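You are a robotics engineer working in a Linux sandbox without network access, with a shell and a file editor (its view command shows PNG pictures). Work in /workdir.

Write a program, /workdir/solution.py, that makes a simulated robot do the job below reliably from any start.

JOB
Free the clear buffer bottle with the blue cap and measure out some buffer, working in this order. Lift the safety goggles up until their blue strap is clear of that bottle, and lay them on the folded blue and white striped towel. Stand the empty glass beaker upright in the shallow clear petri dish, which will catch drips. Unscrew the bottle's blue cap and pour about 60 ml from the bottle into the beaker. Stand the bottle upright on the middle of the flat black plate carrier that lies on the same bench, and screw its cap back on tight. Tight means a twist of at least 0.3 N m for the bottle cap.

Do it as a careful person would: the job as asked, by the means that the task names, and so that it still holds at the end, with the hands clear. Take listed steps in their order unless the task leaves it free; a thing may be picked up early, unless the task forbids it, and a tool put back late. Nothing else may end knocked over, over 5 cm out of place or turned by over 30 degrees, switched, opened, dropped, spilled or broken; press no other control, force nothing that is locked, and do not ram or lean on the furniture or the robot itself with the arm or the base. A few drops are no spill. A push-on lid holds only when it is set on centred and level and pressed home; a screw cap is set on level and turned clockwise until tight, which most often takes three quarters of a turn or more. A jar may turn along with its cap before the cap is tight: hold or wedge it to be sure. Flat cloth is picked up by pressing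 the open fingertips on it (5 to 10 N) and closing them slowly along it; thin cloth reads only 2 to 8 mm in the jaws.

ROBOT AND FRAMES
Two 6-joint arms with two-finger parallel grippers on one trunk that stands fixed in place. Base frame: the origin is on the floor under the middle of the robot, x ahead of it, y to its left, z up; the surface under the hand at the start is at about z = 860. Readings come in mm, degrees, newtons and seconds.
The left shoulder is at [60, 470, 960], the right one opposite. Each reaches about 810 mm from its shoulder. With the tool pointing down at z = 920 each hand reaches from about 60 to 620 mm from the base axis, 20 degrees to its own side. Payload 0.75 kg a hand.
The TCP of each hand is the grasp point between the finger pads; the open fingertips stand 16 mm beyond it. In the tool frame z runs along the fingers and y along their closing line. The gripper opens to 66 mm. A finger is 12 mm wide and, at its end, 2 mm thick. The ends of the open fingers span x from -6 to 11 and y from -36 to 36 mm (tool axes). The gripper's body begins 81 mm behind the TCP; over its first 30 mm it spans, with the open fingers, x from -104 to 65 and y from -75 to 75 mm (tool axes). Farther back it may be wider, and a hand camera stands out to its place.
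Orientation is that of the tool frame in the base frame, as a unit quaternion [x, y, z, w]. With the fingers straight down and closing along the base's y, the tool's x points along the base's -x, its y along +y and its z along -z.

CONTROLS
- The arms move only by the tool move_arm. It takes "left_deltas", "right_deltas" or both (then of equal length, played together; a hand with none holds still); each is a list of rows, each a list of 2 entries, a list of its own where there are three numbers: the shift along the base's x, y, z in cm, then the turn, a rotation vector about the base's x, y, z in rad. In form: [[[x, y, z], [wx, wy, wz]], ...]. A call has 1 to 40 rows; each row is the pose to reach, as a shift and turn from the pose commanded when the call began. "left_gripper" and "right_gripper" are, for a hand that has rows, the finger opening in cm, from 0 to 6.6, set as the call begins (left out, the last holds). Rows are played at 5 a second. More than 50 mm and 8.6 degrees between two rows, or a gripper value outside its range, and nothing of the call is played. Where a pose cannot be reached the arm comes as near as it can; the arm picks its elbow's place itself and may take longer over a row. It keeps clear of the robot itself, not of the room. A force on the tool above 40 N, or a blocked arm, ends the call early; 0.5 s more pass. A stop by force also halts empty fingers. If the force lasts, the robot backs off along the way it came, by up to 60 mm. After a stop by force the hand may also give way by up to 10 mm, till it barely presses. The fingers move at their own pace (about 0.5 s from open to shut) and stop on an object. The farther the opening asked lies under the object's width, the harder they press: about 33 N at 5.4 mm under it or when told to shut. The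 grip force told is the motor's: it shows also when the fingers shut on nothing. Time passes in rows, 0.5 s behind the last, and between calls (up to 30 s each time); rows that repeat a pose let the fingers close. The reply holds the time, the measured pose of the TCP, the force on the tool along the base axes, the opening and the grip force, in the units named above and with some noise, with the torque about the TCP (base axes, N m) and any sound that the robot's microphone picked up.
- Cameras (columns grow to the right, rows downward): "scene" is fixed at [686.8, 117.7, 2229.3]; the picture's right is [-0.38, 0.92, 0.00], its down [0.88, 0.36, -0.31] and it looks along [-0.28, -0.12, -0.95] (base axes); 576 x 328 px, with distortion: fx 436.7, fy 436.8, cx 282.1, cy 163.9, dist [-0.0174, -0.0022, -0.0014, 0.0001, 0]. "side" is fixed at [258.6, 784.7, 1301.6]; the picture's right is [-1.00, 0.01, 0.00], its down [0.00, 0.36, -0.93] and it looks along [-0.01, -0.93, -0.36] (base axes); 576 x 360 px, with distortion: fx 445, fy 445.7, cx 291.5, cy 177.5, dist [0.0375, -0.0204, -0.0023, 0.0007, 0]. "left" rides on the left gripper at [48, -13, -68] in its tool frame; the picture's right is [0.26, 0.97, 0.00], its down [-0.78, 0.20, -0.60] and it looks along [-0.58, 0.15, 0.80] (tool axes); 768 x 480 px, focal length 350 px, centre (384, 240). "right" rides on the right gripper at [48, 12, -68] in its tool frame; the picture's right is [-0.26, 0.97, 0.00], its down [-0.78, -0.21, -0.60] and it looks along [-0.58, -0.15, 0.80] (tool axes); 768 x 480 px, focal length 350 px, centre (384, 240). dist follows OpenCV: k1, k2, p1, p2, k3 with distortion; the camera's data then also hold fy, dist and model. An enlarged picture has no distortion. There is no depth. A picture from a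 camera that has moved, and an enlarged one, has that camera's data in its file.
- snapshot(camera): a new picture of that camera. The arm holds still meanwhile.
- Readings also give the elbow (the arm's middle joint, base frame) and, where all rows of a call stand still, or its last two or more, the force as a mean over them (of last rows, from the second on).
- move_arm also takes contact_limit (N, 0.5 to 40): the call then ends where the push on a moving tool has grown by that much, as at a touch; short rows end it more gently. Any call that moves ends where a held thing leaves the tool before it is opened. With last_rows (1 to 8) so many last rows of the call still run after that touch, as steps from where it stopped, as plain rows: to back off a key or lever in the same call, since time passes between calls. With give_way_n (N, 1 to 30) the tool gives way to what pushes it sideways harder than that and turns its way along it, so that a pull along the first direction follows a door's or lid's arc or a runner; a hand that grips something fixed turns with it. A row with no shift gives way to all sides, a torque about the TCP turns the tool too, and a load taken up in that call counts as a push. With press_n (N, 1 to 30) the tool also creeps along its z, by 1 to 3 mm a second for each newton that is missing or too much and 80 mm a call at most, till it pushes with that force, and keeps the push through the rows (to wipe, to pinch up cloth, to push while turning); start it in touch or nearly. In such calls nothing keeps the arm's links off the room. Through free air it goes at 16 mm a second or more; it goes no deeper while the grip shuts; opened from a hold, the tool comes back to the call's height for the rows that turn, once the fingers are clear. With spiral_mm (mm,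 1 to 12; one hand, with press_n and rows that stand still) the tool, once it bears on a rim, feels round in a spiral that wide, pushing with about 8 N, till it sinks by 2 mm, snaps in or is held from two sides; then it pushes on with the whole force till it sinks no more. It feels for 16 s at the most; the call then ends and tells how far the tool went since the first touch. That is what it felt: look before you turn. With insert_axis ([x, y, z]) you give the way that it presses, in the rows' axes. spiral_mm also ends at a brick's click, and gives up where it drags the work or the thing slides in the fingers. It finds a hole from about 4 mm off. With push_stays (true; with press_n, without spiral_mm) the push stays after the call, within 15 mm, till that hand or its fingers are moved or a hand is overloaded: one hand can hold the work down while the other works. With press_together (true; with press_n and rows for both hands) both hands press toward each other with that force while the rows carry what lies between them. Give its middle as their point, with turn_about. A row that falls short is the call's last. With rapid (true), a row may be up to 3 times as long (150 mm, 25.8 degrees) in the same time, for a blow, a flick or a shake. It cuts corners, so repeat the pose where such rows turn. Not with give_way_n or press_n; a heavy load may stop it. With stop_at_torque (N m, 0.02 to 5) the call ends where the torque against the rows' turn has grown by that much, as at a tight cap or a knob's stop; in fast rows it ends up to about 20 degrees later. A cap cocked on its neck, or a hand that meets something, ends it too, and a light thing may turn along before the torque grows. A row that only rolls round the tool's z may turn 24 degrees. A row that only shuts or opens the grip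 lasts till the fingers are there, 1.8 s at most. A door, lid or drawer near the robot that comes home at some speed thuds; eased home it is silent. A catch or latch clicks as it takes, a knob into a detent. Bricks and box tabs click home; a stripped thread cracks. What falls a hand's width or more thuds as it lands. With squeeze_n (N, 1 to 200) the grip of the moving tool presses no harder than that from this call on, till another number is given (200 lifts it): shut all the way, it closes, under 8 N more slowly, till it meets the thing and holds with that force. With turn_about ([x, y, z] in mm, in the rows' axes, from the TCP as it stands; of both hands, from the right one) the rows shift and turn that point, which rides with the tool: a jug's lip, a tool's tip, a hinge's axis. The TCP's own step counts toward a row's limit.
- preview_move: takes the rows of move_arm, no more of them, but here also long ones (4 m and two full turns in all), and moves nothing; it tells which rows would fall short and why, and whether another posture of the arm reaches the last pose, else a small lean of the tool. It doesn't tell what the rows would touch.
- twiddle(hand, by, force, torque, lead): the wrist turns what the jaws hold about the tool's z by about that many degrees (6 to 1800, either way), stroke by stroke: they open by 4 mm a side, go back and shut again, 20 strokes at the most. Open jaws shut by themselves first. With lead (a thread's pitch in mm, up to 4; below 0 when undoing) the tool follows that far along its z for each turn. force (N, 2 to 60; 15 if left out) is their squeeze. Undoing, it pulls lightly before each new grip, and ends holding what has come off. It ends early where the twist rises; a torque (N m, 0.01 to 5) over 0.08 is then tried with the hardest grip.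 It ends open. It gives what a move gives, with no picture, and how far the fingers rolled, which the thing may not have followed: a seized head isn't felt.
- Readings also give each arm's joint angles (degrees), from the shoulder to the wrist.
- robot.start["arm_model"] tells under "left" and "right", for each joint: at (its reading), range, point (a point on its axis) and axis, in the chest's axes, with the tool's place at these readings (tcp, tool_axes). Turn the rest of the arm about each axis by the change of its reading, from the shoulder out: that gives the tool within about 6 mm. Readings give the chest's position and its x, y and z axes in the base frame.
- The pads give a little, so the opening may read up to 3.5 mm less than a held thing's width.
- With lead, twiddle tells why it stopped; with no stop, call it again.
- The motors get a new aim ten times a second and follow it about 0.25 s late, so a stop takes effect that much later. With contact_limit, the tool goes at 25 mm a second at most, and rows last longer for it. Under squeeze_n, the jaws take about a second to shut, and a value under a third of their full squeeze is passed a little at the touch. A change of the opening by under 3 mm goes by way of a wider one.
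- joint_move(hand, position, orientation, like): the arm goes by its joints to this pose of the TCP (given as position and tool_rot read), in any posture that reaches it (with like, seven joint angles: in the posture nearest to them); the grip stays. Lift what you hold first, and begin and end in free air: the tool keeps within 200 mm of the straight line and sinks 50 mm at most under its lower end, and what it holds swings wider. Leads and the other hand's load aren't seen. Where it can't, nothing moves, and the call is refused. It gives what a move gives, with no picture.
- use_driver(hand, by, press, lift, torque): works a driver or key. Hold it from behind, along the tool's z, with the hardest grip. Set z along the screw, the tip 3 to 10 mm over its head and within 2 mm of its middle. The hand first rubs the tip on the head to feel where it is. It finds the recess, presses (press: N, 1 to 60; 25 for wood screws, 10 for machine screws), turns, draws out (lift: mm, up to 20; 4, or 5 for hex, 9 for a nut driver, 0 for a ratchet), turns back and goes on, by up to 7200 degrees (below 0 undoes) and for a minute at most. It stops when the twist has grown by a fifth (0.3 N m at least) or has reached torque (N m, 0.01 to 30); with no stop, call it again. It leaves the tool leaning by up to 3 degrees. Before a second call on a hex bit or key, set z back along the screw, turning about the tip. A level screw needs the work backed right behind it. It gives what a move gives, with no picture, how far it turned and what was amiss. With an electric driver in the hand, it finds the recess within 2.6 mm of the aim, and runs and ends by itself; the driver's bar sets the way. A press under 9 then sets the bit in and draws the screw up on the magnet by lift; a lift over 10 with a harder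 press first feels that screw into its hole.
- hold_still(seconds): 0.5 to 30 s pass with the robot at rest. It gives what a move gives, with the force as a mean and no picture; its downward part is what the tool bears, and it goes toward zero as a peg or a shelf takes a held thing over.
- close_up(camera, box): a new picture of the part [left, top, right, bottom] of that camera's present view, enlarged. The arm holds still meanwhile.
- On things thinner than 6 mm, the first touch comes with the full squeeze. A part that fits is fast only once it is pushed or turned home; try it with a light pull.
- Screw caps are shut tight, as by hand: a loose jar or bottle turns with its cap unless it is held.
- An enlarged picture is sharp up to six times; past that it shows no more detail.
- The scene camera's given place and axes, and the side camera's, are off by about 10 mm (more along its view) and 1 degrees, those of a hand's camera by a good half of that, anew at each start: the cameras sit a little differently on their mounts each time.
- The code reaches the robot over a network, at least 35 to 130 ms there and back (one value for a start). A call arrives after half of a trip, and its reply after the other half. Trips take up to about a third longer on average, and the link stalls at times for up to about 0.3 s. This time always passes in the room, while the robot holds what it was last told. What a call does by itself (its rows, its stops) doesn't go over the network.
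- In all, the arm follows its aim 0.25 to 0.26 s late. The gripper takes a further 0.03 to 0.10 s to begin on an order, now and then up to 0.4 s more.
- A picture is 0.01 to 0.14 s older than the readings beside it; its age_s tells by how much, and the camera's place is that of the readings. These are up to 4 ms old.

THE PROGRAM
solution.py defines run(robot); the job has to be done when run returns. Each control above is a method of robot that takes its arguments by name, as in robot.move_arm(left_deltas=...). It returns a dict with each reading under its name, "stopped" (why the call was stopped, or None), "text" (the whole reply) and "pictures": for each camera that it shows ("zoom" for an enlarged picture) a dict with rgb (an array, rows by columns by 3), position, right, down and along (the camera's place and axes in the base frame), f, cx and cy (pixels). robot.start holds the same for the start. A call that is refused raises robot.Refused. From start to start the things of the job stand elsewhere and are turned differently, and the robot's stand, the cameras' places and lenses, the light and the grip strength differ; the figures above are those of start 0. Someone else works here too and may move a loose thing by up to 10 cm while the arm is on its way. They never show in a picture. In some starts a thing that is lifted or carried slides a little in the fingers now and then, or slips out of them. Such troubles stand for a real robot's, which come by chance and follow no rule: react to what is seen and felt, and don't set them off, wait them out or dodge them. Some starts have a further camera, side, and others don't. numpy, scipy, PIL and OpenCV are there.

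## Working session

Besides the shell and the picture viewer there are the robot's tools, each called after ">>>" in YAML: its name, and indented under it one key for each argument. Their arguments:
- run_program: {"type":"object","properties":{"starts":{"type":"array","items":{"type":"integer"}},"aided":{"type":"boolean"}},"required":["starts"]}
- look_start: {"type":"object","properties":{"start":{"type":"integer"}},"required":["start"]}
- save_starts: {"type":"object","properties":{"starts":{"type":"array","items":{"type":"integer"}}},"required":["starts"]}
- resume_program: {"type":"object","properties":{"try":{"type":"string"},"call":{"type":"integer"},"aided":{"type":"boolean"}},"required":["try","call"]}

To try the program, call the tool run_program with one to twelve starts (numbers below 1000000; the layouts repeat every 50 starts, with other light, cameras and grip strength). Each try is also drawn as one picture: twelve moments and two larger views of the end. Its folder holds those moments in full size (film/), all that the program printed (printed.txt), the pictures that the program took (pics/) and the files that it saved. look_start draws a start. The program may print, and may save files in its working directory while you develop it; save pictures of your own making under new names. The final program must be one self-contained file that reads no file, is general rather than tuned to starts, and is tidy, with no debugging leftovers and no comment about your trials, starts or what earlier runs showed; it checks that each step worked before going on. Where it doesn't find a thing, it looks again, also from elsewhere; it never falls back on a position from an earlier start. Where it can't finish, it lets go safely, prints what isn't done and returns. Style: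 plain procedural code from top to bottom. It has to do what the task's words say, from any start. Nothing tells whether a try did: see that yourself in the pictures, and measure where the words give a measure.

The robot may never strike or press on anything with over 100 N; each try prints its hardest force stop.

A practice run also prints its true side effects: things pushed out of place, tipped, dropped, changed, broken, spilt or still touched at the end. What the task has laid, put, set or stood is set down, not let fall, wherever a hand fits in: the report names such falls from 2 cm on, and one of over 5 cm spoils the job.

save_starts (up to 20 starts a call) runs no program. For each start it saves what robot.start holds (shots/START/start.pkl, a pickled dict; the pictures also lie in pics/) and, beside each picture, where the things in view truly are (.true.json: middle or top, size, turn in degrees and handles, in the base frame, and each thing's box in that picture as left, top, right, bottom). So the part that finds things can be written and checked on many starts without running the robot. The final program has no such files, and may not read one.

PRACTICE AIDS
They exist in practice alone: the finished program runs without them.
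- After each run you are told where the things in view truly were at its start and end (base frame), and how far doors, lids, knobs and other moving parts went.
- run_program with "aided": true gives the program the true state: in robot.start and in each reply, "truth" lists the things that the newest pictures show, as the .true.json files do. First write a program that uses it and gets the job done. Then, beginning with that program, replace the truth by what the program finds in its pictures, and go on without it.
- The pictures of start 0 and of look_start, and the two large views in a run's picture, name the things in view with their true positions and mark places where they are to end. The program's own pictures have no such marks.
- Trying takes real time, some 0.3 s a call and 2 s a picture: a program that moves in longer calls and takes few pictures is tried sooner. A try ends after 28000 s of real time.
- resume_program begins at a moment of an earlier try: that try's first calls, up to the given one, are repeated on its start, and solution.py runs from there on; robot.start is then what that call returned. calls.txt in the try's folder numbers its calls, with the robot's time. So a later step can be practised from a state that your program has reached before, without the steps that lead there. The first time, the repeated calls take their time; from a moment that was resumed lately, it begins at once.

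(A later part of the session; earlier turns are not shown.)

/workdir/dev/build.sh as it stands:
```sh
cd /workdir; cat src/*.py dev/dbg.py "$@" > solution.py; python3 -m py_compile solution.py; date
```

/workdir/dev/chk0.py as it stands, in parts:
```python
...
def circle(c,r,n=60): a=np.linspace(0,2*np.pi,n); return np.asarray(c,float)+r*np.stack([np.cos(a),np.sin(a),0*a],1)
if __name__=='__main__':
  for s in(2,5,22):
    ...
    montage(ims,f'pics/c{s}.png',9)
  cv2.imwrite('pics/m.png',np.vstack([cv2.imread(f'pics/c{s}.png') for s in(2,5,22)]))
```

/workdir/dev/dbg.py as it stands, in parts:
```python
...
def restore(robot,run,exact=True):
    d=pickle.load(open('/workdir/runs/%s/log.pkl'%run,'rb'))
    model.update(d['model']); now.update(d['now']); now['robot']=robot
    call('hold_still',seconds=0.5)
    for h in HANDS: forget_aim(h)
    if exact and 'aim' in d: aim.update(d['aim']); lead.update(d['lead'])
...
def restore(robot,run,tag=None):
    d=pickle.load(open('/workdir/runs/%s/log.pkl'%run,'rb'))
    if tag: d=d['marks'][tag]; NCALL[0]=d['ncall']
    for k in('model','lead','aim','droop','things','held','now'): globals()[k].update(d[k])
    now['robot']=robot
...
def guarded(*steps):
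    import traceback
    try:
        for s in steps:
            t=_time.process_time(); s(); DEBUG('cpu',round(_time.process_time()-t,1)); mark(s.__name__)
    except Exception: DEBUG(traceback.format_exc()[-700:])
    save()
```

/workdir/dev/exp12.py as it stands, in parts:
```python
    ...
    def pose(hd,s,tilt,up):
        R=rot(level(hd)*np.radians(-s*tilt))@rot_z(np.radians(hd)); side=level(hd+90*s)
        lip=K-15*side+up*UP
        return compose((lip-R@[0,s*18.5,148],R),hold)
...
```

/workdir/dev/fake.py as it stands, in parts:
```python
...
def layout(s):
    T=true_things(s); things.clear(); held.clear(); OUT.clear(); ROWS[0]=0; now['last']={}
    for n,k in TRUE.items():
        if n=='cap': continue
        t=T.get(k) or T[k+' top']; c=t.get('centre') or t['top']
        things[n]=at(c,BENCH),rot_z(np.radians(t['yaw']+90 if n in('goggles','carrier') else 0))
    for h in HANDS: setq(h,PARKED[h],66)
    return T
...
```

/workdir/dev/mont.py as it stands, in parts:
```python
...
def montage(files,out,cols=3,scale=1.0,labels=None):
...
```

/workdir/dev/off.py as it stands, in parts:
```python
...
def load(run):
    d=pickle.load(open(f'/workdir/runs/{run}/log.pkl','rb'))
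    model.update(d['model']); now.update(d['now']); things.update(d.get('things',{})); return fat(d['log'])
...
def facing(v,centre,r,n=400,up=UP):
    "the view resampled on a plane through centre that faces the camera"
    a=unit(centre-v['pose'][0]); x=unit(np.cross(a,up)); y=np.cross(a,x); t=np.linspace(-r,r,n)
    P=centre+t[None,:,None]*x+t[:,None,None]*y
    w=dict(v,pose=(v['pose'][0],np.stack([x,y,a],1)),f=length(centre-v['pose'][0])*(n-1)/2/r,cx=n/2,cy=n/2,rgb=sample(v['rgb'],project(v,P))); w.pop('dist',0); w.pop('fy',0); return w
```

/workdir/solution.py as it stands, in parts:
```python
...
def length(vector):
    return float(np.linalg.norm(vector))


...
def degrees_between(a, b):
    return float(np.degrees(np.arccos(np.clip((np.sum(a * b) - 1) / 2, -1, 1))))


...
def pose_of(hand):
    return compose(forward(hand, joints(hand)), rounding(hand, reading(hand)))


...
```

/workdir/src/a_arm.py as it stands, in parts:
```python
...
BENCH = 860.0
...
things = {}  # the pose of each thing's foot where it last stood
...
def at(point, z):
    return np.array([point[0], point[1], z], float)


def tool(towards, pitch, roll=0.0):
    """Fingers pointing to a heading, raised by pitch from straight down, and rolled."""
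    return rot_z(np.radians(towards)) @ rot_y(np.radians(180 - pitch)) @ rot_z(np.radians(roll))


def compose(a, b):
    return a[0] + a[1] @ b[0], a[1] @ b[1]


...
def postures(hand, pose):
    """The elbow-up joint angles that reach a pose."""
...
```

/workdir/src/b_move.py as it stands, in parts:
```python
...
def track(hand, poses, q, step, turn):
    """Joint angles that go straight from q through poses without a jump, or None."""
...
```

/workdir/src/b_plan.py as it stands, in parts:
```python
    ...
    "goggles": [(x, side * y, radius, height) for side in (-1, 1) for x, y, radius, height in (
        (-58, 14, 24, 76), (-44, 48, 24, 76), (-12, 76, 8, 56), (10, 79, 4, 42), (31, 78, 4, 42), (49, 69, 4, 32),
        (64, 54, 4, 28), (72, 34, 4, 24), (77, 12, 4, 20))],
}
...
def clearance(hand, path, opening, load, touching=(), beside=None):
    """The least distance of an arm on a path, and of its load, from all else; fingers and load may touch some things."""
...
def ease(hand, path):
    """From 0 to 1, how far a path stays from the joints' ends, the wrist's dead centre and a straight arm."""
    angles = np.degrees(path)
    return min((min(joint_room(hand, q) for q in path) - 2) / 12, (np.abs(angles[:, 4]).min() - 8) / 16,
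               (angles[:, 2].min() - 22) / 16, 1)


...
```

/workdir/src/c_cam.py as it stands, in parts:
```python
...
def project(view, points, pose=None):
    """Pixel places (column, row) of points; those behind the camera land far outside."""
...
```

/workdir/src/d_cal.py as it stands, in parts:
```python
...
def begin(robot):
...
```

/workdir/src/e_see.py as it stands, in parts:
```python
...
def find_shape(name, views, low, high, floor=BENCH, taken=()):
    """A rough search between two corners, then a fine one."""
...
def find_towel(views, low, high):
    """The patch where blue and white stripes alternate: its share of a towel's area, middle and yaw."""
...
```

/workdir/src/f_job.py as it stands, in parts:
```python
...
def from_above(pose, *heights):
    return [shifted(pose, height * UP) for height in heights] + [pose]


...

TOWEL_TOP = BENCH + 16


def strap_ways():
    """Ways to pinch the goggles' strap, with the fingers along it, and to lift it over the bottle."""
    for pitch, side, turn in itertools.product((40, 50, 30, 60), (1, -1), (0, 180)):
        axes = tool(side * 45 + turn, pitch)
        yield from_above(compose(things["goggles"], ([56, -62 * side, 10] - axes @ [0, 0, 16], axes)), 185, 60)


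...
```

```bash
cd /workdir; cat > dev/p2.py <<'E'
from dev.fake import *
for s in(0,3):
  layout(s)
  for p,t in(((72,-38,6),68),((65,-53,9),55),((56,-62,10),45),((45,-72,16),30),((31,-79,24),10)):
    o=[]
    for pitch in(20,30,40,45,50,60):
        axes=tool(t,pitch); g=compose(things['goggles'],(np.array(p)-axes@[0,0,16],axes)); way=from_above(g,180,60); b='   none    '
        for q in postures('right',way[0]):
            path=track('right',way,q,25,10)
            if path:
                c=clearance('right',path,28,None,['goggles']); B=things.pop('bottle'); c2=clearance('right',path,28,None,['goggles']); things['bottle']=B
                b='e%.1f %3.0f %3.0f'%(ease('right',path),c,c2)
        o.append(b)
    print(s,p,t,' | '.join(o))
E
timeout 100 python3 -m dev.p2; ls runs/007_start2/film runs/008_start13/film; cat dev/exp4.py | cut -c1-250
```

```text
0 (72, -38, 6) 68    none     | e0.3   1   1 | e0.8   4   4 | e0.8   2   2 | e0.6  -5  -5 | e0.7  -7  -7
0 (65, -53, 9) 55 e0.5  -4  10 | e1.0   3   3 | e0.7  -8  -8 | e-0.2  -7  -7 | e-0.3  -4  -4 |    none    
0 (56, -62, 10) 45 e1.0  -4  11 | e1.0   4   4 | e0.1  -7  -7 | e0.2 -14 -14 | e-0.0 -14 -14 | e0.0  -6  -6
0 (45, -72, 16) 30 e0.1  -8  16 | e0.6   8  10 | e1.0  -1  -1 | e1.0  -8  -8 | e1.0 -15 -15 | e1.0 -18 -18
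0 (31, -79, 24) 10 e0.7 -11   4 | e1.0  -3   5 | e1.0   7   7 | e1.0   0   0 | e1.0  -7  -7 | e1.0 -20 -20
3 (72, -38, 6) 68    none     |    none     | e-0.4   4   4 | e0.9   2   2 | e1.0  -5  -5 | e0.7  -7  -7
3 (65, -53, 9) 55    none     |    none     | e1.0  -8  -8 | e0.8  -7  -7 | e-0.0  -4  -4 | e-0.2  -4  -4
3 (56, -62, 10) 45    none     |    none     | e-0.1  -7  -7 | e0.0 -14 -14 | e0.2 -14 -14 | e-0.0  -6  -6
3 (45, -72, 16) 30    none     |    none     | e1.0  -1  -1 | e1.0  -8  -8 | e1.0 -15 -15 | e1.0 -18 -18
3 (31, -79, 24) 10    none     |    none     | e0.8   7   7 | e1.0   0   0 | e1.0  -7  -7 | e1.0 -20 -20
def run(robot):
    restore(robot,'006_start2'); fixside(robot)
    h='right'; P=(np.array([400,-60,1020.]),tool(45,38))
    jgo(h,(np.array([350,-250,1100.]),tool(30,20)))
    jgo(h,P,rest=0); DEBUG('arr',err(h,P),st(h))
    for k in range(4): call('hold_still',seconds=.5); DEBUG('hold',err(h,P),st(h))
    for ax in range(3):
        for d in(1,1,1,1,1,1,-1,-1,-1,-1,-1,-1):
            a=pose_of(h); v=[0,0,0]; v[ax]=d/10
            call('move_arm',right_deltas=[[v,[0,0,0]]]); DEBUG('step',ax,d,err(h,a),now[h+'_force'])
    for k in range(5): slide(h,P); DEBUG('corr',err(h,P))
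    R=tool(45,38); tip=np.array([375+46,50-62,870.]); G=(tip-R@[4,0,16],R)
    grip(h,30)
    DEBUG(fine(h,shifted(G,-70*R[:,2])))
    keep('pre',snapshot(h))
    DEBUG(fine(h,G),st(h)); keep('at',snapshot(h))
    grip(h,0,rows=6); DEBUG(st(h)); peek('side',[375,50,930],160,'safety goggles')
    slide(h,shifted(G,30*UP),step=10); DEBUG(st(h)); peek('side',[375,50,930],160,'safety goggles')
    slide(h,shifted(G,175*UP),step=15); DEBUG(st(h),err(h,shifted(G,175*UP))); peek('side',[375,50,1020],160,'safety goggles','buffer bottle')
    keep('held',snapshot(h))
    rel=G[0]-[365,50,860]
    T=(np.array([285,-250,878.])+rel,R)
    jgo(h,shifted(T,160*UP)); slide(h,shifted(T,20*UP)); peek('side',[285,-250,930],160,'safety goggles')
    DEBUG(slide(h,T,step=5),err(h,T),st(h)); peek('side',[285,-250,930],160,'safety goggles')
    grip(h,30); slide(h,shifted(T,100*UP)); peek('side',[285,-250,930],160,'safety goggles')
    jgo(h,(np.array([300,-470,1160.]),tool(0,0)))
    save()ls: cannot access 'runs/007_start2/film': No such file or directory
ls: cannot access 'runs/008_start13/film': No such file or directory
```

```bash
cd /workdir; python3 - <<'E'
s=open('src/b_plan.py').read()
s=s.replace('''(-58, 14, 24, 76), (-44, 48, 24, 76), (-12, 76, 8, 56), (10, 79, 4, 42), (31, 78, 4, 42), (49, 69, 4, 32),
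        (64, 54, 4, 28), (72, 34, 4, 24), (77, 12, 4, 20))],''','''(-59, 12, 22, 76), (-48, 42, 22, 76), (-26, 66, 8, 58), (-8, 76, 5, 50), (10, 79, 4, 44), (31, 78, 4, 38),
        (49, 69, 4, 32), (64, 54, 4, 26), (72, 34, 4, 22), (77, 12, 4, 20))],''')
open('src/b_plan.py','w').write(s)
s=open('src/f_job.py').read()
s=s.replace('''    for pitch, side, turn in itertools.product((40, 50, 30, 60), (1, -1), (0, 180)):
        axes = tool(side * 45 + turn, pitch)
        yield from_above(compose(things["goggles"], ([56, -62 * side, 10] - axes @ [0, 0, 16], axes)), 185, 60)
''','''    for side, turn, (tip, along), pitch in itertools.product((1, -1), (0, 180), STRAP, (30, 35, 40, 45)):
        axes = tool(side * along + turn, pitch)
        grasp = np.multiply(tip, [1, side, 1]) - axes @ [0, 0, 16], axes
        yield from_above(compose(things["goggles"], grasp), 180, 60)
''').replace('''TOWEL_TOP = BENCH + 16
''','''TOWEL_TOP = BENCH + 16
STRAP = [((45, -72, 14), 30), ((56, -62, 10), 45), ((31, -79, 21), 12)]  # places for the fingertips, and its heading
''')
open('src/f_job.py','w').write(s)
E
timeout 500 python3 -m dev.fake move_goggles,move_beaker "range(0,40)" | cut -c1-170 | awk '{print $1,$4,$5,$6,$7,$10,$11,$12,$20,$21,$22,$25,$26,$27}' | column -c 220
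cat > dev/exp16.py <<'E'
def run(robot):
    begin(robot); guarded(prepare,move_goggles,move_beaker)
E
bash dev/build.sh dev/exp16.py
```

```text
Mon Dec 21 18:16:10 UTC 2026bash: column: command not found
```

```bash
cd /workdir; timeout 500 python3 -m dev.fake move_goggles,move_beaker "range(0,40)" | sed -e 's/ | park[^|]*//; s/goggles:r//; s/move_gog:r//; s/beaker:l//; s/dish:l//; s/ e1.0//g' | paste - -
```

```text
0 1s 51s  m0.34 r39/1 |  m1.00 r28/2|  m1.00 r27/1 |  m1.00 r26/1	1 1s 55s  m0.34 r39/1 |  m1.00 r39/3|  m1.00 r27/1 |  m1.00 r26/1
2 1s 53s  m0.34 r39/1 |  m1.00 r32/3|  m1.00 r27/1 |  m1.00 r26/1	3 1s 52s  m0.16 r45/1 |  m0.98 r29/2|  m1.00 r27/1 |  m1.00 r26/1
4 1s 46s  m0.28 e0.9 r28/2 | swing |  m1.00 r32/1 | swing|  m1.00 r27/1 |  m1.00 r26/1	5 1s 53s  m0.34 r39/1 |  m1.00 r34/3|  m1.00 r26/1 |  m1.00 r26/1
6 1s 53s  m0.34 r39/1 |  m1.00 r32/3|  m1.00 r27/1 |  m1.00 r26/1	7 1s 52s  m0.34 r34/1 |  m0.97 r27/2|  m1.00 r27/1 |  m1.00 r26/1
8 1s 52s  m0.34 r39/1 |  m0.98 r30/3|  m1.00 r27/1 |  m1.00 r26/1	9 1s 54s  m0.34 r39/1 |  m1.00 r33/3|  m1.00 r27/1 |  m1.00 r26/1
10 1s 52s  m0.34 r39/1 |  m1.00 r30/3|  m1.00 r27/1 |  m1.00 r26/1	11 1s 53s  m0.34 r39/1 |  m1.00 r31/3|  m1.00 r27/1 |  m1.00 r25/1
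12 1s 54s  m0.34 r39/1 |  m1.00 r55/3|  m1.00 r27/1 |  m1.00 r25/1	13 1s 52s  m0.34 r39/1 |  m0.98 r28/2|  m1.00 r27/1 |  m1.00 r26/1
14 1s 53s  m0.34 r39/1 |  m0.98 r29/3|  m1.00 r27/1 |  m1.00 r26/1	15 1s 54s  m0.34 r39/1 |  m1.00 r27/3|  m1.00 r27/1 |  m1.00 r26/1
16 1s 51s  m0.34 r39/1 |  m0.98 r34/2|  m1.00 r27/1 |  m1.00 r25/1	17 1s 53s  m0.34 r39/1 |  m0.97 r34/3|  m1.00 r27/1 |  m1.00 r26/1
18 1s 51s  m0.34 r39/1 |  m1.00 r26/2|  m1.00 r27/1 |  m1.00 r25/1	19 1s 53s  m0.34 r39/1 |  m1.00 r34/3|  m1.00 r27/1 |  m1.00 r26/1
20 1s 53s  m0.34 r39/1 |  m1.00 r34/3|  m1.00 r27/1 |  m1.00 r26/1	21 1s 51s  m0.34 r39/1 |  m0.98 r30/2|  m1.00 r27/1 |  m1.00 r26/1
22 1s 54s  m0.34 r39/1 |  m1.00 r25/3|  m1.00 r26/1 |  m1.00 r26/1	23 1s 53s  m0.34 r39/1 |  m1.00 r35/3|  m1.00 r27/1 |  m1.00 r26/1
24 1s 51s  m0.34 r39/2 |  m1.00 r25/2|  m1.00 r27/1 |  m1.00 r26/1	25 1s 51s  m0.34 r39/1 |  m0.97 r27/2|  m1.00 r26/1 |  m1.00 r26/1
26 1s 53s  m0.34 r39/1 |  m1.00 r38/3|  m1.00 r27/1 |  m1.00 r26/1	27 1s 52s  m0.34 r39/1 |  m1.00 r27/2|  m1.00 r27/1 |  m1.00 r26/1
28 1s 53s  m0.34 r39/1 |  m1.00 r34/3|  m1.00 r26/1 |  m1.00 r25/1	29 1s 54s  m0.34 r39/1 |  m1.00 r35/3|  m1.00 r27/1 |  m1.00 r26/1
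30 1s 54s  m0.34 r39/1 |  m1.00 r28/3|  m1.00 r27/1 |  m1.00 r26/1	31 1s 51s  m0.34 r39/1 |  m0.98 r27/2|  m1.00 r27/1 |  m1.00 r26/1
32 1s 54s  m0.34 r39/1 |  m1.00 r32/3|  m1.00 r27/1 |  m1.00 r26/1	33 1s 53s  m0.34 r39/1 |  m0.97 r25/3|  m1.00 r27/1 |  m1.00 r26/1
34 1s 53s  m0.34 r39/1 |  m1.00 r28/2|  m1.00 r27/1 |  m1.00 r26/1	35 1s 54s  m0.34 r39/1 |  m1.00 r33/3|  m1.00 r26/1 |  m1.00 r26/1
36 1s 55s  m0.16 r45/1 |  m1.00 r30/3|  m1.00 r27/1 |  m1.00 r26/1	37 1s 52s  m0.34 r39/1 |  m0.97 r28/3|  m1.00 r27/1 |  m1.00 r26/1
38 1s 52s  m0.34 r39/1 |  m1.00 r26/2|  m1.00 r27/1 |  m1.00 r26/1	39 1s 52s  m0.34 r39/1 |  m1.00 r32/3|  m1.00 r26/1 |  m1.00 r26/1
```

>>> run_program:
  starts: [0,3,7,12,22,28,35,38]
  aided: true

```text
start 0: the program ran to its end; ended at 100 s after 60 calls; force stops 0; side effects: none; picture: runs/022_start0/film.png
truly, at the start (base frame, mm): safety goggles middle [365.0, 50.0, 897.0], turned -90.0 degrees; blotting towel top [278.0, -210.0, 876.0], turned 66.0 degrees; lab beaker middle [293.0, 311.0, 907.0], turned 79.0 degrees; petri dish top [403.0, 197.0, 864.0], turned 78.0 degrees; buffer bottle middle [375.0, 50.0, 934.0], turned -90.0 degrees; bench carrier top [569.0, -106.0, 884.0], turned -94.0 degrees; bottle cap middle [375.0, 50.0, 1003.0], turned -90.0 degrees; petri dish middle [403.0, 197.0, 867.0], turned 78.0 degrees; blotting towel middle [278.0, -210.0, 868.0], turned 66.0 degrees; teaching block middle [550.0, -610.0, 877.0], turned -82.0 degrees; plate lid middle [570.0, 170.0, 872.0], turned -6.0 degrees; microplate middle [570.0, 170.0, 867.0], turned -6.0 degrees; plate nest middle [570.0, 360.0, 872.0], turned -90.0 degrees; bench plate reader open key middle [671.0, -278.0, 1042.0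], slid to -0.0 (shut 0.0, open 3.0); incubator door middle [728.0, -527.0, 1034.0], turned to 0.0 degrees (shut 0.0, open 115.0)
truly, at the end (base frame, mm): safety goggles middle [365.0, 50.0, 897.0], turned -90.0 degrees; blotting towel top [278.0, -210.0, 876.0], turned 66.0 degrees; lab beaker middle [293.0, 311.0, 907.0], turned 79.0 degrees; petri dish top [403.0, 197.0, 864.0], turned 78.0 degrees; buffer bottle middle [375.0, 50.0, 934.0], turned -90.0 degrees; bench carrier top [569.0, -106.0, 884.0], turned -94.0 degrees; bottle cap middle [375.0, 50.0, 1003.0], turned -90.0 degrees; plate carrier middle [574.0, -106.0, 875.0], turned -94.0 degrees; blotting towel middle [278.0, -210.0, 868.0], turned 66.0 degrees; petri dish middle [403.0, 197.0, 867.0], turned 78.0 degrees; plate lid middle [570.0, 170.0, 872.0], turned -6.0 degrees; microplate middle [570.0, 170.0, 867.0], turned -6.0 degrees; bench plate reader open key middle [671.0, -278.0, 1042.0], slid to -0.0 (shut 0.0, open 3.0); bench plate reader read key middle [671.0, -284.0, 945.0], slid to -0.0 (shut 0.0, open 3.0); bench plate reader tray middle [775.0, -127.0, 924.0], slid to 0.0 (shut 0.0, open 190.0)
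truly, parts that move: bench plate reader open key slides from 0 (shut) to 3 (open) mm: -0 at the start, -0 to -0 on the way, -0 at the end; incubator door turns from 0 (shut) to 115 (open) degrees: 0 at the start, 0 to 0 on the way, 0 at the end; barcode scan key slides from 0 (shut) to 3 (open) mm: -0 at the start, -0 to -0 on the way, -0 at the end; dispenser wash key slides from 0 (shut) to 3 (open) mm: -0 at the start, -0 to -0 on the way, -0 at the end; bench plate reader read key slides from 0 (shut) to 3 (open) mm: -0 at the start, -0 to -0 on the way, -0 at the end; bench plate reader tray slides from 0 (shut) to 190 (open) mm: 0 at the start, 0 to 0 on the way, 0 at the end; incubator heat key slides from 0 (shut) to 3 (open) mm: -0 at the start, -0 to -0 on the way, -0 at the end

start 3: the program ran to its end; ended at 97 s after 60 calls; force stops 0; side effects: none; picture: runs/022_start3/film.png
truly, at the start (base frame, mm): safety goggles middle [415.0, 100.0, 897.0], turned -90.0 degrees; blotting towel top [331.0, -142.0, 876.0], turned -63.0 degrees; lab beaker middle [336.0, 398.0, 907.0], turned 91.0 degrees; petri dish top [465.0, 401.0, 864.0], turned 111.0 degrees; buffer bottle middle [425.0, 100.0, 934.0], turned -90.0 degrees; bench carrier top [575.0, -98.0, 884.0], turned -157.0 degrees; bottle cap middle [425.0, 100.0, 1003.0], turned -90.0 degrees; petri dish middle [465.0, 401.0, 867.0], turned 111.0 degrees; teaching block middle [600.0, -560.0, 877.0], turned -82.0 degrees; plate lid middle [620.0, 220.0, 872.0], turned -6.0 degrees; blotting towel middle [331.0, -142.0, 868.0], turned -63.0 degrees; microplate middle [620.0, 220.0, 867.0], turned -6.0 degrees; plate nest middle [620.0, 410.0, 872.0], turned -90.0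 degrees
truly, at the end (base frame, mm): safety goggles middle [415.0, 100.0, 897.0], turned -90.0 degrees; blotting towel top [331.0, -142.0, 876.0], turned -63.0 degrees; lab beaker middle [336.0, 398.0, 907.0], turned 91.0 degrees; petri dish top [465.0, 401.0, 864.0], turned 111.0 degrees; buffer bottle middle [425.0, 100.0, 934.0], turned -90.0 degrees; bench carrier top [575.0, -98.0, 884.0], turned -157.0 degrees; bottle cap middle [425.0, 100.0, 1003.0], turned -90.0 degrees; plate carrier middle [577.0, -103.0, 875.0], turned -157.0 degrees; blotting towel middle [331.0, -142.0, 868.0], turned -63.0 degrees; plate lid middle [620.0, 220.0, 872.0], turned -6.0 degrees; microplate middle [620.0, 220.0, 867.0], turned -6.0 degrees; bench plate reader open key middle [721.0, -228.0, 1042.0], slid to -0.0 (shut 0.0, open 3.0); bench plate reader read key middle [721.0, -234.0, 945.0], slid to -0.0 (shut 0.0, open 3.0); petri dish middle [465.0, 401.0, 867.0], turned 111.0 degrees; bench plate reader tray middle [825.0, -77.0, 924.0], slid to 0.0 (shut 0.0, open 190.0)
truly, parts that move: barcode scan key slides from 0 (shut) to 3 (open) mm: -0 at the start, -0 to -0 on the way, -0 at the end; bench plate reader open key slides from 0 (shut) to 3 (open) mm: -0 at the start, -0 to -0 on the way, -0 at the end; bench plate reader read key slides from 0 (shut) to 3 (open) mm: -0 at the start, -0 to -0 on the way, -0 at the end; incubator door turns from 0 (shut) to 115 (open) degrees: 0 at the start, 0 to 0 on the way, 0 at the end; bench plate reader tray slides from 0 (shut) to 190 (open) mm: 0 at the start, 0 to 0 on the way, 0 at the end

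start 7: the program ran to its end; ended at 96 s after 60 calls; force stops 0; side effects: none; picture: runs/022_start7/film.png
truly, at the start (base frame, mm): safety goggles middle [365.0, 50.0, 897.0], turned -90.0 degrees; blotting towel top [273.0, -268.0, 876.0], turned 20.0 degrees; lab beaker middle [303.0, 319.0, 907.0], turned -168.0 degrees; petri dish top [457.0, 217.0, 864.0], turned -170.0 degrees; buffer bottle middle [375.0, 50.0, 934.0], turned -90.0 degrees; bench carrier top [512.0, -244.0, 884.0], turned 153.0 degrees; bottle cap middle [375.0, 50.0, 1003.0], turned -90.0 degrees; blotting towel middle [273.0, -268.0, 868.0], turned 20.0 degrees; petri dish middle [457.0, 217.0, 867.0], turned -170.0 degrees; plate carrier middle [510.0, -248.0, 875.0], turned 153.0 degrees; plate lid middle [570.0, 170.0, 872.0], turned -6.0 degrees; microplate middle [570.0, 170.0, 867.0], turned -6.0 degrees; plate nest middle [570.0, 360.0, 872.0], turned -90.0 degrees
truly, at the end (base frame, mm): safety goggles middle [365.0, 50.0, 897.0], turned -90.0 degrees; blotting towel top [273.0, -268.0, 876.0], turned 20.0 degrees; lab beaker middle [303.0, 319.0, 907.0], turned -168.0 degrees; petri dish top [457.0, 217.0, 864.0], turned -170.0 degrees; buffer bottle middle [375.0, 50.0, 934.0], turned -90.0 degrees; bench carrier top [512.0, -244.0, 884.0], turned 153.0 degrees
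truly, parts that move: barcode scan key slides from 0 (shut) to 3 (open) mm: -0 at the start, -0 to -0 on the way, -0 at the end; dispenser wash key slides from 0 (shut) to 3 (open) mm: -0 at the start, -0 to -0 on the way, -0 at the end; bench plate reader open key slides from 0 (shut) to 3 (open) mm: -0 at the start, -0 to -0 on the way, -0 at the end; bench plate reader read key slides from 0 (shut) to 3 (open) mm: -0 at the start, -0 to -0 on the way, -0 at the end; bench plate reader tray slides from 0 (shut) to 190 (open) mm: 0 at the start, 0 to 0 on the way, 0 at the end; incubator door turns from 0 (shut) to 115 (open) degrees: 0 at the start, 0 to 0 on the way, 0 at the end

start 12: the program ran to its end; ended at 86 s after 60 calls; force stops 0; side effects: none; picture: runs/022_start12/film.png
truly, at the start (base frame, mm): safety goggles middle [365.0, -50.0, 897.0], turned -90.0 degrees; blotting towel top [318.0, -363.0, 876.0], turned 162.0 degrees; lab beaker middle [397.0, 233.0, 907.0], turned 11.0 degrees; petri dish top [447.0, 107.0, 864.0], turned -12.0 degrees; buffer bottle middle [375.0, -50.0, 934.0], turned -90.0 degrees; bench carrier top [527.0, -115.0, 884.0], turned 8.0 degrees; bottle cap middle [375.0, -50.0, 1003.0], turned -90.0 degrees; petri dish middle [447.0, 107.0, 867.0], turned -12.0 degrees; blotting towel middle [318.0, -363.0, 868.0], turned 162.0 degrees; plate carrier middle [526.0, -110.0, 875.0], turned 8.0 degrees; plate lid middle [570.0, 70.0, 872.0], turned -6.0 degrees; microplate middle [570.0, 70.0, 867.0], turned -6.0 degrees; plate nest middle [570.0, 260.0, 872.0], turned -90.0 degrees
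truly, at the end (base frame, mm): safety goggles middle [365.0, -50.0, 897.0], turned -90.0 degrees; blotting towel top [318.0, -363.0, 876.0], turned 162.0 degrees; lab beaker middle [397.0, 233.0, 907.0], turned 11.0 degrees; petri dish top [447.0, 107.0, 864.0], turned -12.0 degrees; buffer bottle middle [375.0, -50.0, 934.0], turned -90.0 degrees; bench carrier top [527.0, -115.0, 884.0], turned 8.0 degrees; bottle cap middle [375.0, -50.0, 1003.0], turned -90.0 degrees; plate carrier middle [526.0, -110.0, 875.0], turned 8.0 degrees; petri dish middle [447.0, 107.0, 867.0], turned -12.0 degrees; plate lid middle [570.0, 70.0, 872.0], turned -6.0 degrees; microplate middle [570.0, 70.0, 867.0], turned -6.0 degrees; blotting towel middle [318.0, -363.0, 868.0], turned 162.0 degrees; bench plate reader open key middle [671.0, -378.0, 1042.0], slid to -0.0 (shut 0.0, open 3.0); bench plate reader read key middle [671.0, -384.0, 945.0], slid to -0.0 (shut 0.0, open 3.0); bench plate reader tray middle [775.0, -227.0, 924.0], slid to 0.0 (shut 0.0, open 190.0)
truly, parts that move: dispenser wash key slides from 0 (shut) to 3 (open) mm: -0 at the start, -0 to -0 on the way, -0 at the end; dispenser fill key slides from 0 (shut) to 3 (open) mm: -0 at the start, -0 to -0 on the way, -0 at the end; barcode scan key slides from 0 (shut) to 3 (open) mm: -0 at the start, -0 to -0 on the way, -0 at the end; bench plate reader open key slides from 0 (shut) to 3 (open) mm: -0 at the start, -0 to -0 on the way, -0 at the end; bench plate reader tray slides from 0 (shut) to 190 (open) mm: 0 at the start, 0 to 0 on the way, 0 at the end; dispenser volume dial turns from 0 (shut) to 180 (open) degrees: 0 at the start, 0 to 0 on the way, 0 at the end; bench plate reader read key slides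 from 0 (shut) to 3 (open) mm: -0 at the start, -0 to -0 on the way, -0 at the end; incubator door turns from 0 (shut) to 115 (open) degrees: 0 at the start, 0 to 0 on the way, 0 at the end

start 22: the program ran to its end; ended at 87 s after 60 calls; force stops 0; side effects: none; picture: runs/022_start22/film.png
truly, at the start (base frame, mm): safety goggles middle [415.0, -100.0, 897.0], turned -90.0 degrees; blotting towel top [366.0, -398.0, 876.0], turned 55.0 degrees; lab beaker middle [343.0, 169.0, 907.0], turned 93.0 degrees; petri dish top [485.0, 106.0, 864.0], turned -3.0 degrees; buffer bottle middle [425.0, -100.0, 934.0], turned -90.0 degrees; bench carrier top [595.0, -315.0, 884.0], turned 151.0 degrees; bottle cap middle [425.0, -100.0, 1003.0], turned -90.0 degrees; petri dish middle [485.0, 106.0, 867.0], turned -3.0 degrees; blotting towel middle [366.0, -398.0, 868.0], turned 55.0 degrees
truly, at the end (base frame, mm): safety goggles middle [415.0, -100.0, 897.0], turned -90.0 degrees; blotting towel top [366.0, -398.0, 876.0], turned 55.0 degrees; lab beaker middle [343.0, 169.0, 907.0], turned 93.0 degrees; petri dish top [485.0, 106.0, 864.0], turned -3.0 degrees; buffer bottle middle [425.0, -100.0, 934.0], turned -90.0 degrees; bench carrier top [595.0, -315.0, 884.0], turned 151.0 degrees; bottle cap middle [425.0, -100.0, 1003.0], turned -90.0 degrees; plate carrier middle [593.0, -319.0, 875.0], turned 151.0 degrees; blotting towel middle [366.0, -398.0, 868.0], turned 55.0 degrees; plate lid middle [620.0, 20.0, 872.0], turned -6.0 degrees; microplate middle [620.0, 20.0, 867.0], turned -6.0 degrees; petri dish middle [485.0, 106.0, 867.0], turned -3.0 degrees; bench plate reader open key middle [721.0, -428.0, 1042.0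], slid to -0.0 (shut 0.0, open 3.0); bench plate reader read key middle [721.0, -434.0, 945.0], slid to -0.0 (shut 0.0, open 3.0); bench plate reader tray middle [825.0, -278.0, 924.0], slid to 0.0 (shut 0.0, open 190.0)
truly, parts that move: dispenser wash key slides from 0 (shut) to 3 (open) mm: -0 at the start, -0 to -0 on the way, -0 at the end; dispenser fill key slides from 0 (shut) to 3 (open) mm: -0 at the start, -0 to -0 on the way, -0 at the end; barcode scan key slides from 0 (shut) to 3 (open) mm: -0 at the start, -0 to -0 on the way, -0 at the end; bench plate reader open key slides from 0 (shut) to 3 (open) mm: -0 at the start, -0 to -0 on the way, -0 at the end; bench plate reader read key slides from 0 (shut) to 3 (open) mm: -0 at the start, -0 to -0 on the way, -0 at the end; bench plate reader tray slides from 0 (shut) to 190 (open) mm: 0 at the start, 0 to 0 on the way, 0 at the end

start 28: the program ran to its end; ended at 86 s after 60 calls; force stops 0; side effects: none; picture: runs/022_start28/film.png
truly, at the start (base frame, mm): safety goggles middle [465.0, -50.0, 897.0], turned -90.0 degrees; blotting towel top [402.0, -336.0, 876.0], turned -63.0 degrees; lab beaker middle [384.0, 196.0, 907.0], turned 21.0 degrees; petri dish top [522.0, 148.0, 864.0], turned -44.0 degrees; buffer bottle middle [475.0, -50.0, 934.0], turned -90.0 degrees; bench carrier top [640.0, -276.0, 884.0], turned 109.0 degrees; bottle cap middle [475.0, -50.0, 1003.0], turned -90.0 degrees; blotting towel middle [402.0, -336.0, 868.0], turned -63.0 degrees; petri dish middle [522.0, 148.0, 867.0], turned -44.0 degrees
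truly, at the end (base frame, mm): safety goggles middle [465.0, -50.0, 897.0], turned -90.0 degrees; blotting towel top [402.0, -336.0, 876.0], turned -63.0 degrees; lab beaker middle [384.0, 196.0, 907.0], turned 21.0 degrees; petri dish top [522.0, 148.0, 864.0], turned -44.0 degrees; buffer bottle middle [475.0, -50.0, 934.0], turned -90.0 degrees; bench carrier top [640.0, -276.0, 884.0], turned 109.0 degrees; bottle cap middle [475.0, -50.0, 1003.0], turned -90.0 degrees; plate carrier middle [635.0, -278.0, 875.0], turned 109.0 degrees; blotting towel middle [402.0, -336.0, 868.0], turned -63.0 degrees; plate lid middle [670.0, 70.0, 872.0], turned -6.0 degrees; microplate middle [670.0, 70.0, 867.0], turned -6.0 degrees; petri dish middle [522.0, 148.0, 867.0], turned -44.0 degrees; bench plate reader open key middle [771.0, -378.0, 1042.0], slid to -0.0 (shut 0.0, open 3.0); bench plate reader read key middle [771.0, -384.0, 945.0], slid to -0.0 (shut 0.0, open 3.0); bench plate reader tray middle [875.0, -228.0, 924.0], slid to 0.0 (shut 0.0, open 190.0)
truly, parts that move: bench plate reader open key slides from 0 (shut) to 3 (open) mm: -0 at the start, -0 to -0 on the way, -0 at the end; bench plate reader read key slides from 0 (shut) to 3 (open) mm: -0 at the start, -0 to -0 on the way, -0 at the end; bench plate reader tray slides from 0 (shut) to 190 (open) mm: 0 at the start, 0 to 0 on the way, 0 at the end

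start 35: the program ran to its end; ended at 101 s after 60 calls; force stops 0; side effects: none; picture: runs/022_start35/film.png
truly, at the start (base frame, mm): safety goggles middle [465.0, -50.0, 897.0], turned -90.0 degrees; blotting towel top [404.0, -312.0, 876.0], turned -140.0 degrees; lab beaker middle [388.0, 94.0, 907.0], turned -5.0 degrees; petri dish top [511.0, 107.0, 864.0], turned 31.0 degrees; buffer bottle middle [475.0, -50.0, 934.0], turned -90.0 degrees; bench carrier top [653.0, -260.0, 884.0], turned -129.0 degrees; bottle cap middle [475.0, -50.0, 1003.0], turned -90.0 degrees; blotting towel middle [404.0, -312.0, 868.0], turned -140.0 degrees; petri dish middle [511.0, 107.0, 867.0], turned 31.0 degrees
truly, at the end (base frame, mm): safety goggles middle [465.0, -50.0, 897.0], turned -90.0 degrees; blotting towel top [404.0, -312.0, 876.0], turned -140.0 degrees; lab beaker middle [388.0, 94.0, 907.0], turned -5.0 degrees; petri dish top [511.0, 107.0, 864.0], turned 31.0 degrees; buffer bottle middle [475.0, -50.0, 934.0], turned -90.0 degrees; bench carrier top [653.0, -260.0, 884.0], turned -129.0 degrees; bottle cap middle [475.0, -50.0, 1003.0], turned -90.0 degrees; plate carrier middle [657.0, -263.0, 875.0], turned -129.0 degrees; blotting towel middle [404.0, -312.0, 868.0], turned -140.0 degrees; petri dish middle [511.0, 107.0, 867.0], turned 31.0 degrees; plate lid middle [670.0, 70.0, 872.0], turned -6.0 degrees; microplate middle [670.0, 70.0, 867.0], turned -6.0 degrees; bench plate reader open key middle [771.0, -378.0, 1042.0], slid to -0.0 (shut 0.0, open 3.0); bench plate reader read key middle [771.0, -384.0, 945.0], slid to -0.0 (shut 0.0, open 3.0); bench plate reader tray middle [875.0, -228.0, 924.0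], slid to 0.0 (shut 0.0, open 190.0)
truly, parts that move: bench plate reader open key slides from 0 (shut) to 3 (open) mm: -0 at the start, -0 to -0 on the way, -0 at the end; bench plate reader read key slides from 0 (shut) to 3 (open) mm: -0 at the start, -0 to -0 on the way, -0 at the end; bench plate reader tray slides from 0 (shut) to 190 (open) mm: 0 at the start, 0 to 0 on the way, 0 at the end

start 38: the program ran to its end; ended at 88 s after 60 calls; force stops 0; side effects: none; picture: runs/022_start38/film.png
truly, at the start (base frame, mm): safety goggles middle [365.0, 100.0, 897.0], turned -90.0 degrees; blotting towel top [327.0, -160.0, 876.0], turned 111.0 degrees; lab beaker middle [229.0, 365.0, 907.0], turned 100.0 degrees; petri dish top [329.0, 248.0, 864.0], turned 1.0 degrees; buffer bottle middle [375.0, 100.0, 934.0], turned -90.0 degrees; bench carrier top [569.0, -69.0, 884.0], turned -69.0 degrees; bottle cap middle [375.0, 100.0, 1003.0], turned -90.0 degrees; petri dish middle [329.0, 248.0, 867.0], turned 1.0 degrees; teaching block middle [550.0, -560.0, 877.0], turned -82.0 degrees; plate lid middle [570.0, 220.0, 872.0], turned -6.0 degrees; plate nest middle [570.0, 410.0, 872.0], turned -90.0 degrees; blotting towel middle [327.0, -160.0, 868.0], turned 111.0 degrees; microplate middle [570.0, 220.0, 867.0], turned -6.0 degrees; incubator door middle [728.0, -477.0, 1034.0], turned to 0.0 degrees (shut 0.0, open 115.0)
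truly, at the end (base frame, mm): safety goggles middle [365.0, 100.0, 897.0], turned -90.0 degrees; blotting towel top [327.0, -160.0, 876.0], turned 111.0 degrees; lab beaker middle [229.0, 365.0, 907.0], turned 100.0 degrees; petri dish top [329.0, 248.0, 864.0], turned 1.0 degrees; buffer bottle middle [375.0, 100.0, 934.0], turned -90.0 degrees; bench carrier top [569.0, -69.0, 884.0], turned -69.0 degrees; bottle cap middle [375.0, 100.0, 1003.0], turned -90.0 degrees; plate carrier middle [574.0, -67.0, 875.0], turned -69.0 degrees; blotting towel middle [327.0, -160.0, 868.0], turned 111.0 degrees; petri dish middle [329.0, 248.0, 867.0], turned 1.0 degrees; plate lid middle [570.0, 220.0, 872.0], turned -6.0 degrees; microplate middle [570.0, 220.0, 867.0], turned -6.0 degrees; bench plate reader open key middle [671.0, -228.0, 1042.0], slid to -0.0 (shut 0.0, open 3.0); bench plate reader read key middle [671.0, -234.0, 945.0], slid to -0.0 (shut 0.0, open 3.0); bench plate reader tray middle [775.0, -77.0, 924.0], slid to 0.0 (shut 0.0, open 190.0)
truly, parts that move: incubator door turns from 0 (shut) to 115 (open) degrees: 0 at the start, 0 to 0 on the way, 0 at the end; barcode scan key slides from 0 (shut) to 3 (open) mm: -0 at the start, -0 to -0 on the way, -0 at the end; bench plate reader open key slides from 0 (shut) to 3 (open) mm: -0 at the start, -0 to -0 on the way, -0 at the end; bench plate reader read key slides from 0 (shut) to 3 (open) mm: -0 at the start, -0 to -0 on the way, -0 at the end; bench plate reader tray slides from 0 (shut) to 190 (open) mm: 0 at the start, 0 to 0 on the way, 0 at the end; dispenser wash key slides from 0 (shut) to 3 (open) mm: -0 at the start, -0 to -0 on the way, -0 at the end; dispenser fill key slides from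 0 (shut) to 3 (open) mm: -0 at the start, -0 to -0 on the way, -0 at the end; incubator power switch turns from -22 (shut) to 22 (open) degrees: 22 at the start, 22 to 22 on the way, 22 at the end
```

```bash
cd /workdir; cut -c1-200 runs/022_start0/debug.txt | grep -v "cal \|shared"; tail -qn2 runs/022_start*/debug.txt | cut -c1-200 | sort | uniq -c
```

```text
[60] locate bottle 0.83 [367.7   53.87 860.  ] 0.0 ['scene', 'scene', 'scene'] true ([375.0, 50.0, 934.0], -90.0, 0)
[60] locate dish 0.83 [393.66 200.95 860.  ] 0.0 ['scene', 'scene', 'scene'] true None
[60] locate beaker 0.76 [282.89 316.61 860.  ] 0.0 ['scene', 'scene', 'scene'] true ([293.0, 311.0, 907.0], 79.0, 0)
[60] locate carrier 0.83 [562.81 -99.45 860.  ] 357.0 ['scene', 'scene', 'scene'] true ([569.0, -106.0, 884.0], -94.0, None)
[60] locate goggles 0.69 [356.87  54.38 860.  ] 0.0 ['scene', 'scene', 'scene'] true ([365.0, 50.0, 897.0], -90.0, 1)
[60] locate towel 0.99 [ 274.06 -203.16  860.  ] -23.498565673828125 ['scene', 'scene', 'scene'] true None
[60] cpu 31.9
[60] MARK prepare call 57
[60] locate towel 0.92 [ 275.39 -201.73  860.  ] -23.198591232299805 ['scene'] true None
[60] locate bottle 0.9 [367.69  53.87 860.  ] 0.0 ['scene'] true ([375.0, 50.0, 934.0], -90.0, 0)
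[100]     ~^^
  File "solution.py", line 987, in move_goggles
    way = reach_for("right", "goggles", strap_ways, 28)
  File "solution.py", line 917, in reach_for
    way = go_to_best(hand, ranked(hand, ways(), opening, held.get(hand), (name,) + touching))
  File "solution.py", line 435, in go_to_best
    travel(hand, stops)
    ~~~~~~^^^^^^^^^^^^^
  File "solution.py", line 426, in travel
    elif play(hand, joint_line(hand, start, stop, step, step / 5)):
         ~~~~^^^^^^^^^^^^^^^^^^^^^^^^^^^^^^^^^^^^^^^^^^^^^^^^^^^^^
  File "solution.py", line 1108, in play
    r=_play(hand,path,**o); m=miss(hand,forward(hand,path[-1]))
                              ^^^^
NameError: name 'miss' is not defined

      8 
      8 NameError: name 'miss' is not defined
```

```bash
cd /workdir; cat >> dev/dbg.py <<'E'
def miss(hand,pose):
    a=pose_of(hand); return length(a[0]-pose[0]),degrees_between(a[1],pose[1])
E
cat > dev/mk.sh <<'E'
# mk.sh steps [run tag] [extra file]
cd /workdir
if [ -n "$2" ]; then
echo "def run(robot):
    restore(robot,'$2','$3'); guarded($1)" > dev/exp_tmp.py; grep -h "MARK $3" runs/$2/debug.txt
else
echo "def run(robot):
    begin(robot); guarded($1)" > dev/exp_tmp.py
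fi
bash dev/build.sh $4 dev/exp_tmp.py; python3 -m pyflakes solution.py 2>/dev/null | grep undefined
E
bash dev/mk.sh move_goggles,move_beaker 022_start0 prepare; sed -n '55,62p' runs/022_start0/calls.txt | cut -c1-120; python3 -m pyflakes --version
```

```text
[60] MARK prepare call 57
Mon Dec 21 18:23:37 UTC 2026
55 73.0 s close_up
56 73.2 s close_up
57 73.3 s close_up
58 92.0 s close_up
59 92.1 s close_up
60 99.7 s move_arm
python3.13: No module named pyflakes
```

>>> resume_program:
  try: "022_start0"
  call: 57
  aided: true

```text
start 0: the program ran to its end; ended at 148 s after 47 calls; force stops 0; side effects: none; picture: runs/023_start0/film.png
truly, at the start (base frame, mm): safety goggles middle [365.0, 50.0, 897.0], turned -90.0 degrees; blotting towel top [278.0, -210.0, 876.0], turned 66.0 degrees; lab beaker middle [293.0, 311.0, 907.0], turned 79.0 degrees; petri dish top [403.0, 197.0, 864.0], turned 78.0 degrees; buffer bottle middle [375.0, 50.0, 934.0], turned -90.0 degrees; bench carrier top [569.0, -106.0, 884.0], turned -94.0 degrees; bottle cap middle [375.0, 50.0, 1003.0], turned -90.0 degrees; petri dish middle [403.0, 197.0, 867.0], turned 78.0 degrees; blotting towel middle [278.0, -210.0, 868.0], turned 66.0 degrees; teaching block middle [550.0, -610.0, 877.0], turned -82.0 degrees; plate lid middle [570.0, 170.0, 872.0], turned -6.0 degrees; microplate middle [570.0, 170.0, 867.0], turned -6.0 degrees; plate nest middle [570.0, 360.0, 872.0], turned -90.0 degrees; bench plate reader open key middle [671.0, -278.0, 1042.0], slid to -0.0 (shut 0.0, open 3.0); incubator door middle [728.0, -527.0, 1034.0], turned to 0.0 degrees (shut 0.0, open 115.0)
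truly, at the end (base frame, mm): safety goggles middle [277.0, -201.0, 914.0], turned -71.0 degrees; blotting towel top [278.0, -210.0, 876.0], turned 66.0 degrees; lab beaker middle [397.0, 198.0, 911.0], turned 66.0 degrees; petri dish top [402.0, 197.0, 864.0], turned 78.0 degrees; buffer bottle middle [375.0, 50.0, 934.0], turned -90.0 degrees; bench carrier top [569.0, -106.0, 884.0], turned -94.0 degrees; petri dish middle [402.0, 197.0, 867.0], turned 78.0 degrees; bottle cap middle [375.0, 50.0, 1003.0], turned -90.0 degrees; plate lid middle [570.0, 170.0, 872.0], turned -6.0 degrees; microplate middle [570.0, 170.0, 867.0], turned -6.0 degrees; plate nest middle [570.0, 360.0, 872.0], turned -90.0 degrees; microplate middle [580.0, 520.0, 867.0], turned -95.0 degrees; plate carrier middle [574.0, -106.0, 875.0], turned -94.0 degrees; microplate middle [840.0, 145.0, 937.0], turned -90.0 degrees
truly, parts that move: bench plate reader open key slides from 0 (shut) to 3 (open) mm: -0 at the start, -0 to -0 on the way, -0 at the end; incubator door turns from 0 (shut) to 115 (open) degrees: 0 at the start, 0 to 0 on the way, 0 at the end; barcode scan key slides from 0 (shut) to 3 (open) mm: -0 at the start, -0 to -0 on the way, -0 at the end; dispenser wash key slides from 0 (shut) to 3 (open) mm: -0 at the start, -0 to -0 on the way, -0 at the end; bench plate reader read key slides from 0 (shut) to 3 (open) mm: -0 at the start, -0 to -0 on the way, -0 at the end; bench plate reader tray slides from 0 (shut) to 190 (open) mm: 0 at the start, 0 to 0 on the way, 0 at the end; dispenser fill key slides from 0 (shut) to 3 (open) mm: -0 at the start, -0 to -0 on the way, -0 at the end; incubator heat key slides from 0 (shut) to 3 (open) mm: -0 at the start, -0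 to -0 on the way, -0 at the end
```

```bash
cd /workdir; cut -c1-220 runs/023*/debug.txt
```

```text
[60] locate towel 0.92 [ 275.82 -201.05  860.  ] -23.198591232299805 ['scene'] true None
[60] locate bottle 0.9 [367.69  53.88 860.  ] 0.0 ['scene'] true ([375.0, 50.0, 934.0], -90.0, 0)
[82] locate goggles 0.82 [357.07  53.92 860.  ] 0.0 ['right', 'scene'] true ([365.0, 50.0, 897.0], -90.0, 1)
[92] take goggles 6.2 [ 1.5  0.6  5.2  0.8 -0.6 -0.4] true-model [ 9.8 -5.7  8. ] tilt true 12 model 0.0
[96] lifted true-model [ 4.5 -5.  -6.7] tilt true 1 model 3.2
[109] over [ 1.  -1.7  5.1  0.6 -0.4 -1.1] true-model [ 4.1 -5.4 -5.2] tilt true 2 model 0.7
[110] down [ 0.9 -0.9  1.8  0.2 -0.2 -0.8] true-model [ 3.5 -5.9 -3.9] tilt true 3 model 0.3
[120] locate goggles 0.83 [ 270.56 -197.58  876.  ] 20.0 ['scene'] true ([277.0, -201.0, 914.0], -71.0, 1)
[120] locate towel 0.74 [ 279.21 -193.6   860.  ] -24.443954467773438 ['scene'] true None
[120] cpu 2.0
[120] MARK move_goggles call 82
[127] locate beaker 0.72 [282.01 316.79 860.  ] 0.0 ['left', 'scene'] true ([293.0, 311.0, 907.0], 79.0, 0)
[133] take beaker 2.0 [ 0.4  2.  -0.2 -0.1 -0.1  0. ] true-model [ 6.9 -2.3  0.5] tilt true 1 model 0.0
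[135] lifted true-model [ 6.5 -2.6  0.3] tilt true 1 model 0.2
[138] locate dish 0.57 [393.16 201.28 860.  ] 0.0 ['left', 'scene'] true ([403.0, 197.0, 867.0], 78.0, 0)
[142] over [ 1.   1.5  3.8  0.1 -0.2  0.1] true-model [ 5.7 -2.8  0.9] tilt true 1 model 0.2
[143] down [-0.9 -0.2 -0.8  0.2  0.  -0.4] true-model [ 5.9 -2.3  0.4] tilt true 1 model 0.2
[148] locate beaker 0.53 [388.55 202.06 864.  ] 0.0 ['left', 'scene'] true ([397.0, 198.0, 911.0], 66.0, 0)
[148] locate beaker 0.19 [483.55 199.15 864.  ] 0.0 ['left', 'scene'] true ([397.0, 198.0, 911.0], 66.0, 0)
[148] Traceback (most recent call last):
  File "solution.py", line 1144, in guarded
    t=_time.process_time(); s(); DEBUG('cpu',round(_time.process_time()-t,1)); mark(s.__name__)
                            ~^^
  File "solution.py", line 1040, in move_beaker
    look("beaker", "left", floor=DISH_FLOOR)
    ~~~~^^^^^^^^^^^^^^^^^^^^^^^^^^^^^^^^^^^^
  File "solution.py", line 878, in look
    raise Trouble(f"the {name} is not to be seen")
<run_path>.Trouble: the beaker is not to be seen
```

```bash
cd /workdir; cat > dev/v7.py <<'E'
from dev.chk0 import *
def show(run,idx,out='pics/m.png',n=330,cols=4,r=None):
    L=[v for t,v in load(run) if t=='look']; ims=[]
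    print([(i,l[0]) for i,l in enumerate(L)])
    for i in idx:
        name,views,foot,floor=L[i]
        if name=='towel': res=find_towel(views,foot[:2]-12,foot[:2]+12)
        else: res=find_shape(name,views,foot[:2]-12,foot[:2]+12,floor)
        for v in views:
            c=at(res[1],floor+SKINS[name][:,2].max()/2); w=facing(dict(v,rgb=(v['rgb']*(0.6+0.4*v['clear'][...,None])).astype(np.uint8)),c,r or np.abs(SKINS[name]).max()*1.1+20,n,up=np.array([-1,0,1.])); im=bgr(w)
            if name!='towel':
                for (h,_),p in SHAPES[name]:
                    p=p[::12]*np.exp(1j*np.radians(res[2])); P=res[1]+np.stack([p.real,p.imag,0*p.real+h],1)
                    for u in project(w,P): cv2.circle(im,tuple(np.round(u).astype(int).tolist()),0,(0,255,0))
                one=find_shape(name,[v],foot[:2]-12,foot[:2]+12,floor); print(i,name,v['camera'],round(one[0],2),one[1],one[2])
            cv2.putText(im,'%d %s %s'%(i,name,v['camera']),(2,12),0,.5,(0,255,255)); ims.append(im)
    montage(ims,out,cols)
if __name__=='__main__': show(sys.argv[1],eval(sys.argv[2]))
E
timeout 200 python3 -m dev.v7 023_start0 "[2,5,6,7]"
```

```text
[(0, 'towel'), (1, 'bottle'), (2, 'goggles'), (3, 'goggles'), (4, 'towel'), (5, 'beaker'), (6, 'dish'), (7, 'beaker'), (8, 'beaker')]
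2 goggles right 0.19 [358.68  68.33 860.  ] 13.0
2 goggles scene 0.86 [357.06  54.07 860.  ] 0.0
5 beaker left 0.76 [281.77 316.91 860.  ] 0.0
5 beaker scene 0.54 [283.12 314.47 860.  ] 0.0
6 dish left 0.58 [392.89 201.03 860.  ] 0.0
6 dish scene 0.26 [392.76 201.16 860.  ] 0.0
7 beaker left 0.53 [388.67 202.06 864.  ] 0.0
7 beaker scene 0.2 [381.35 201.21 864.  ] 0.0
```

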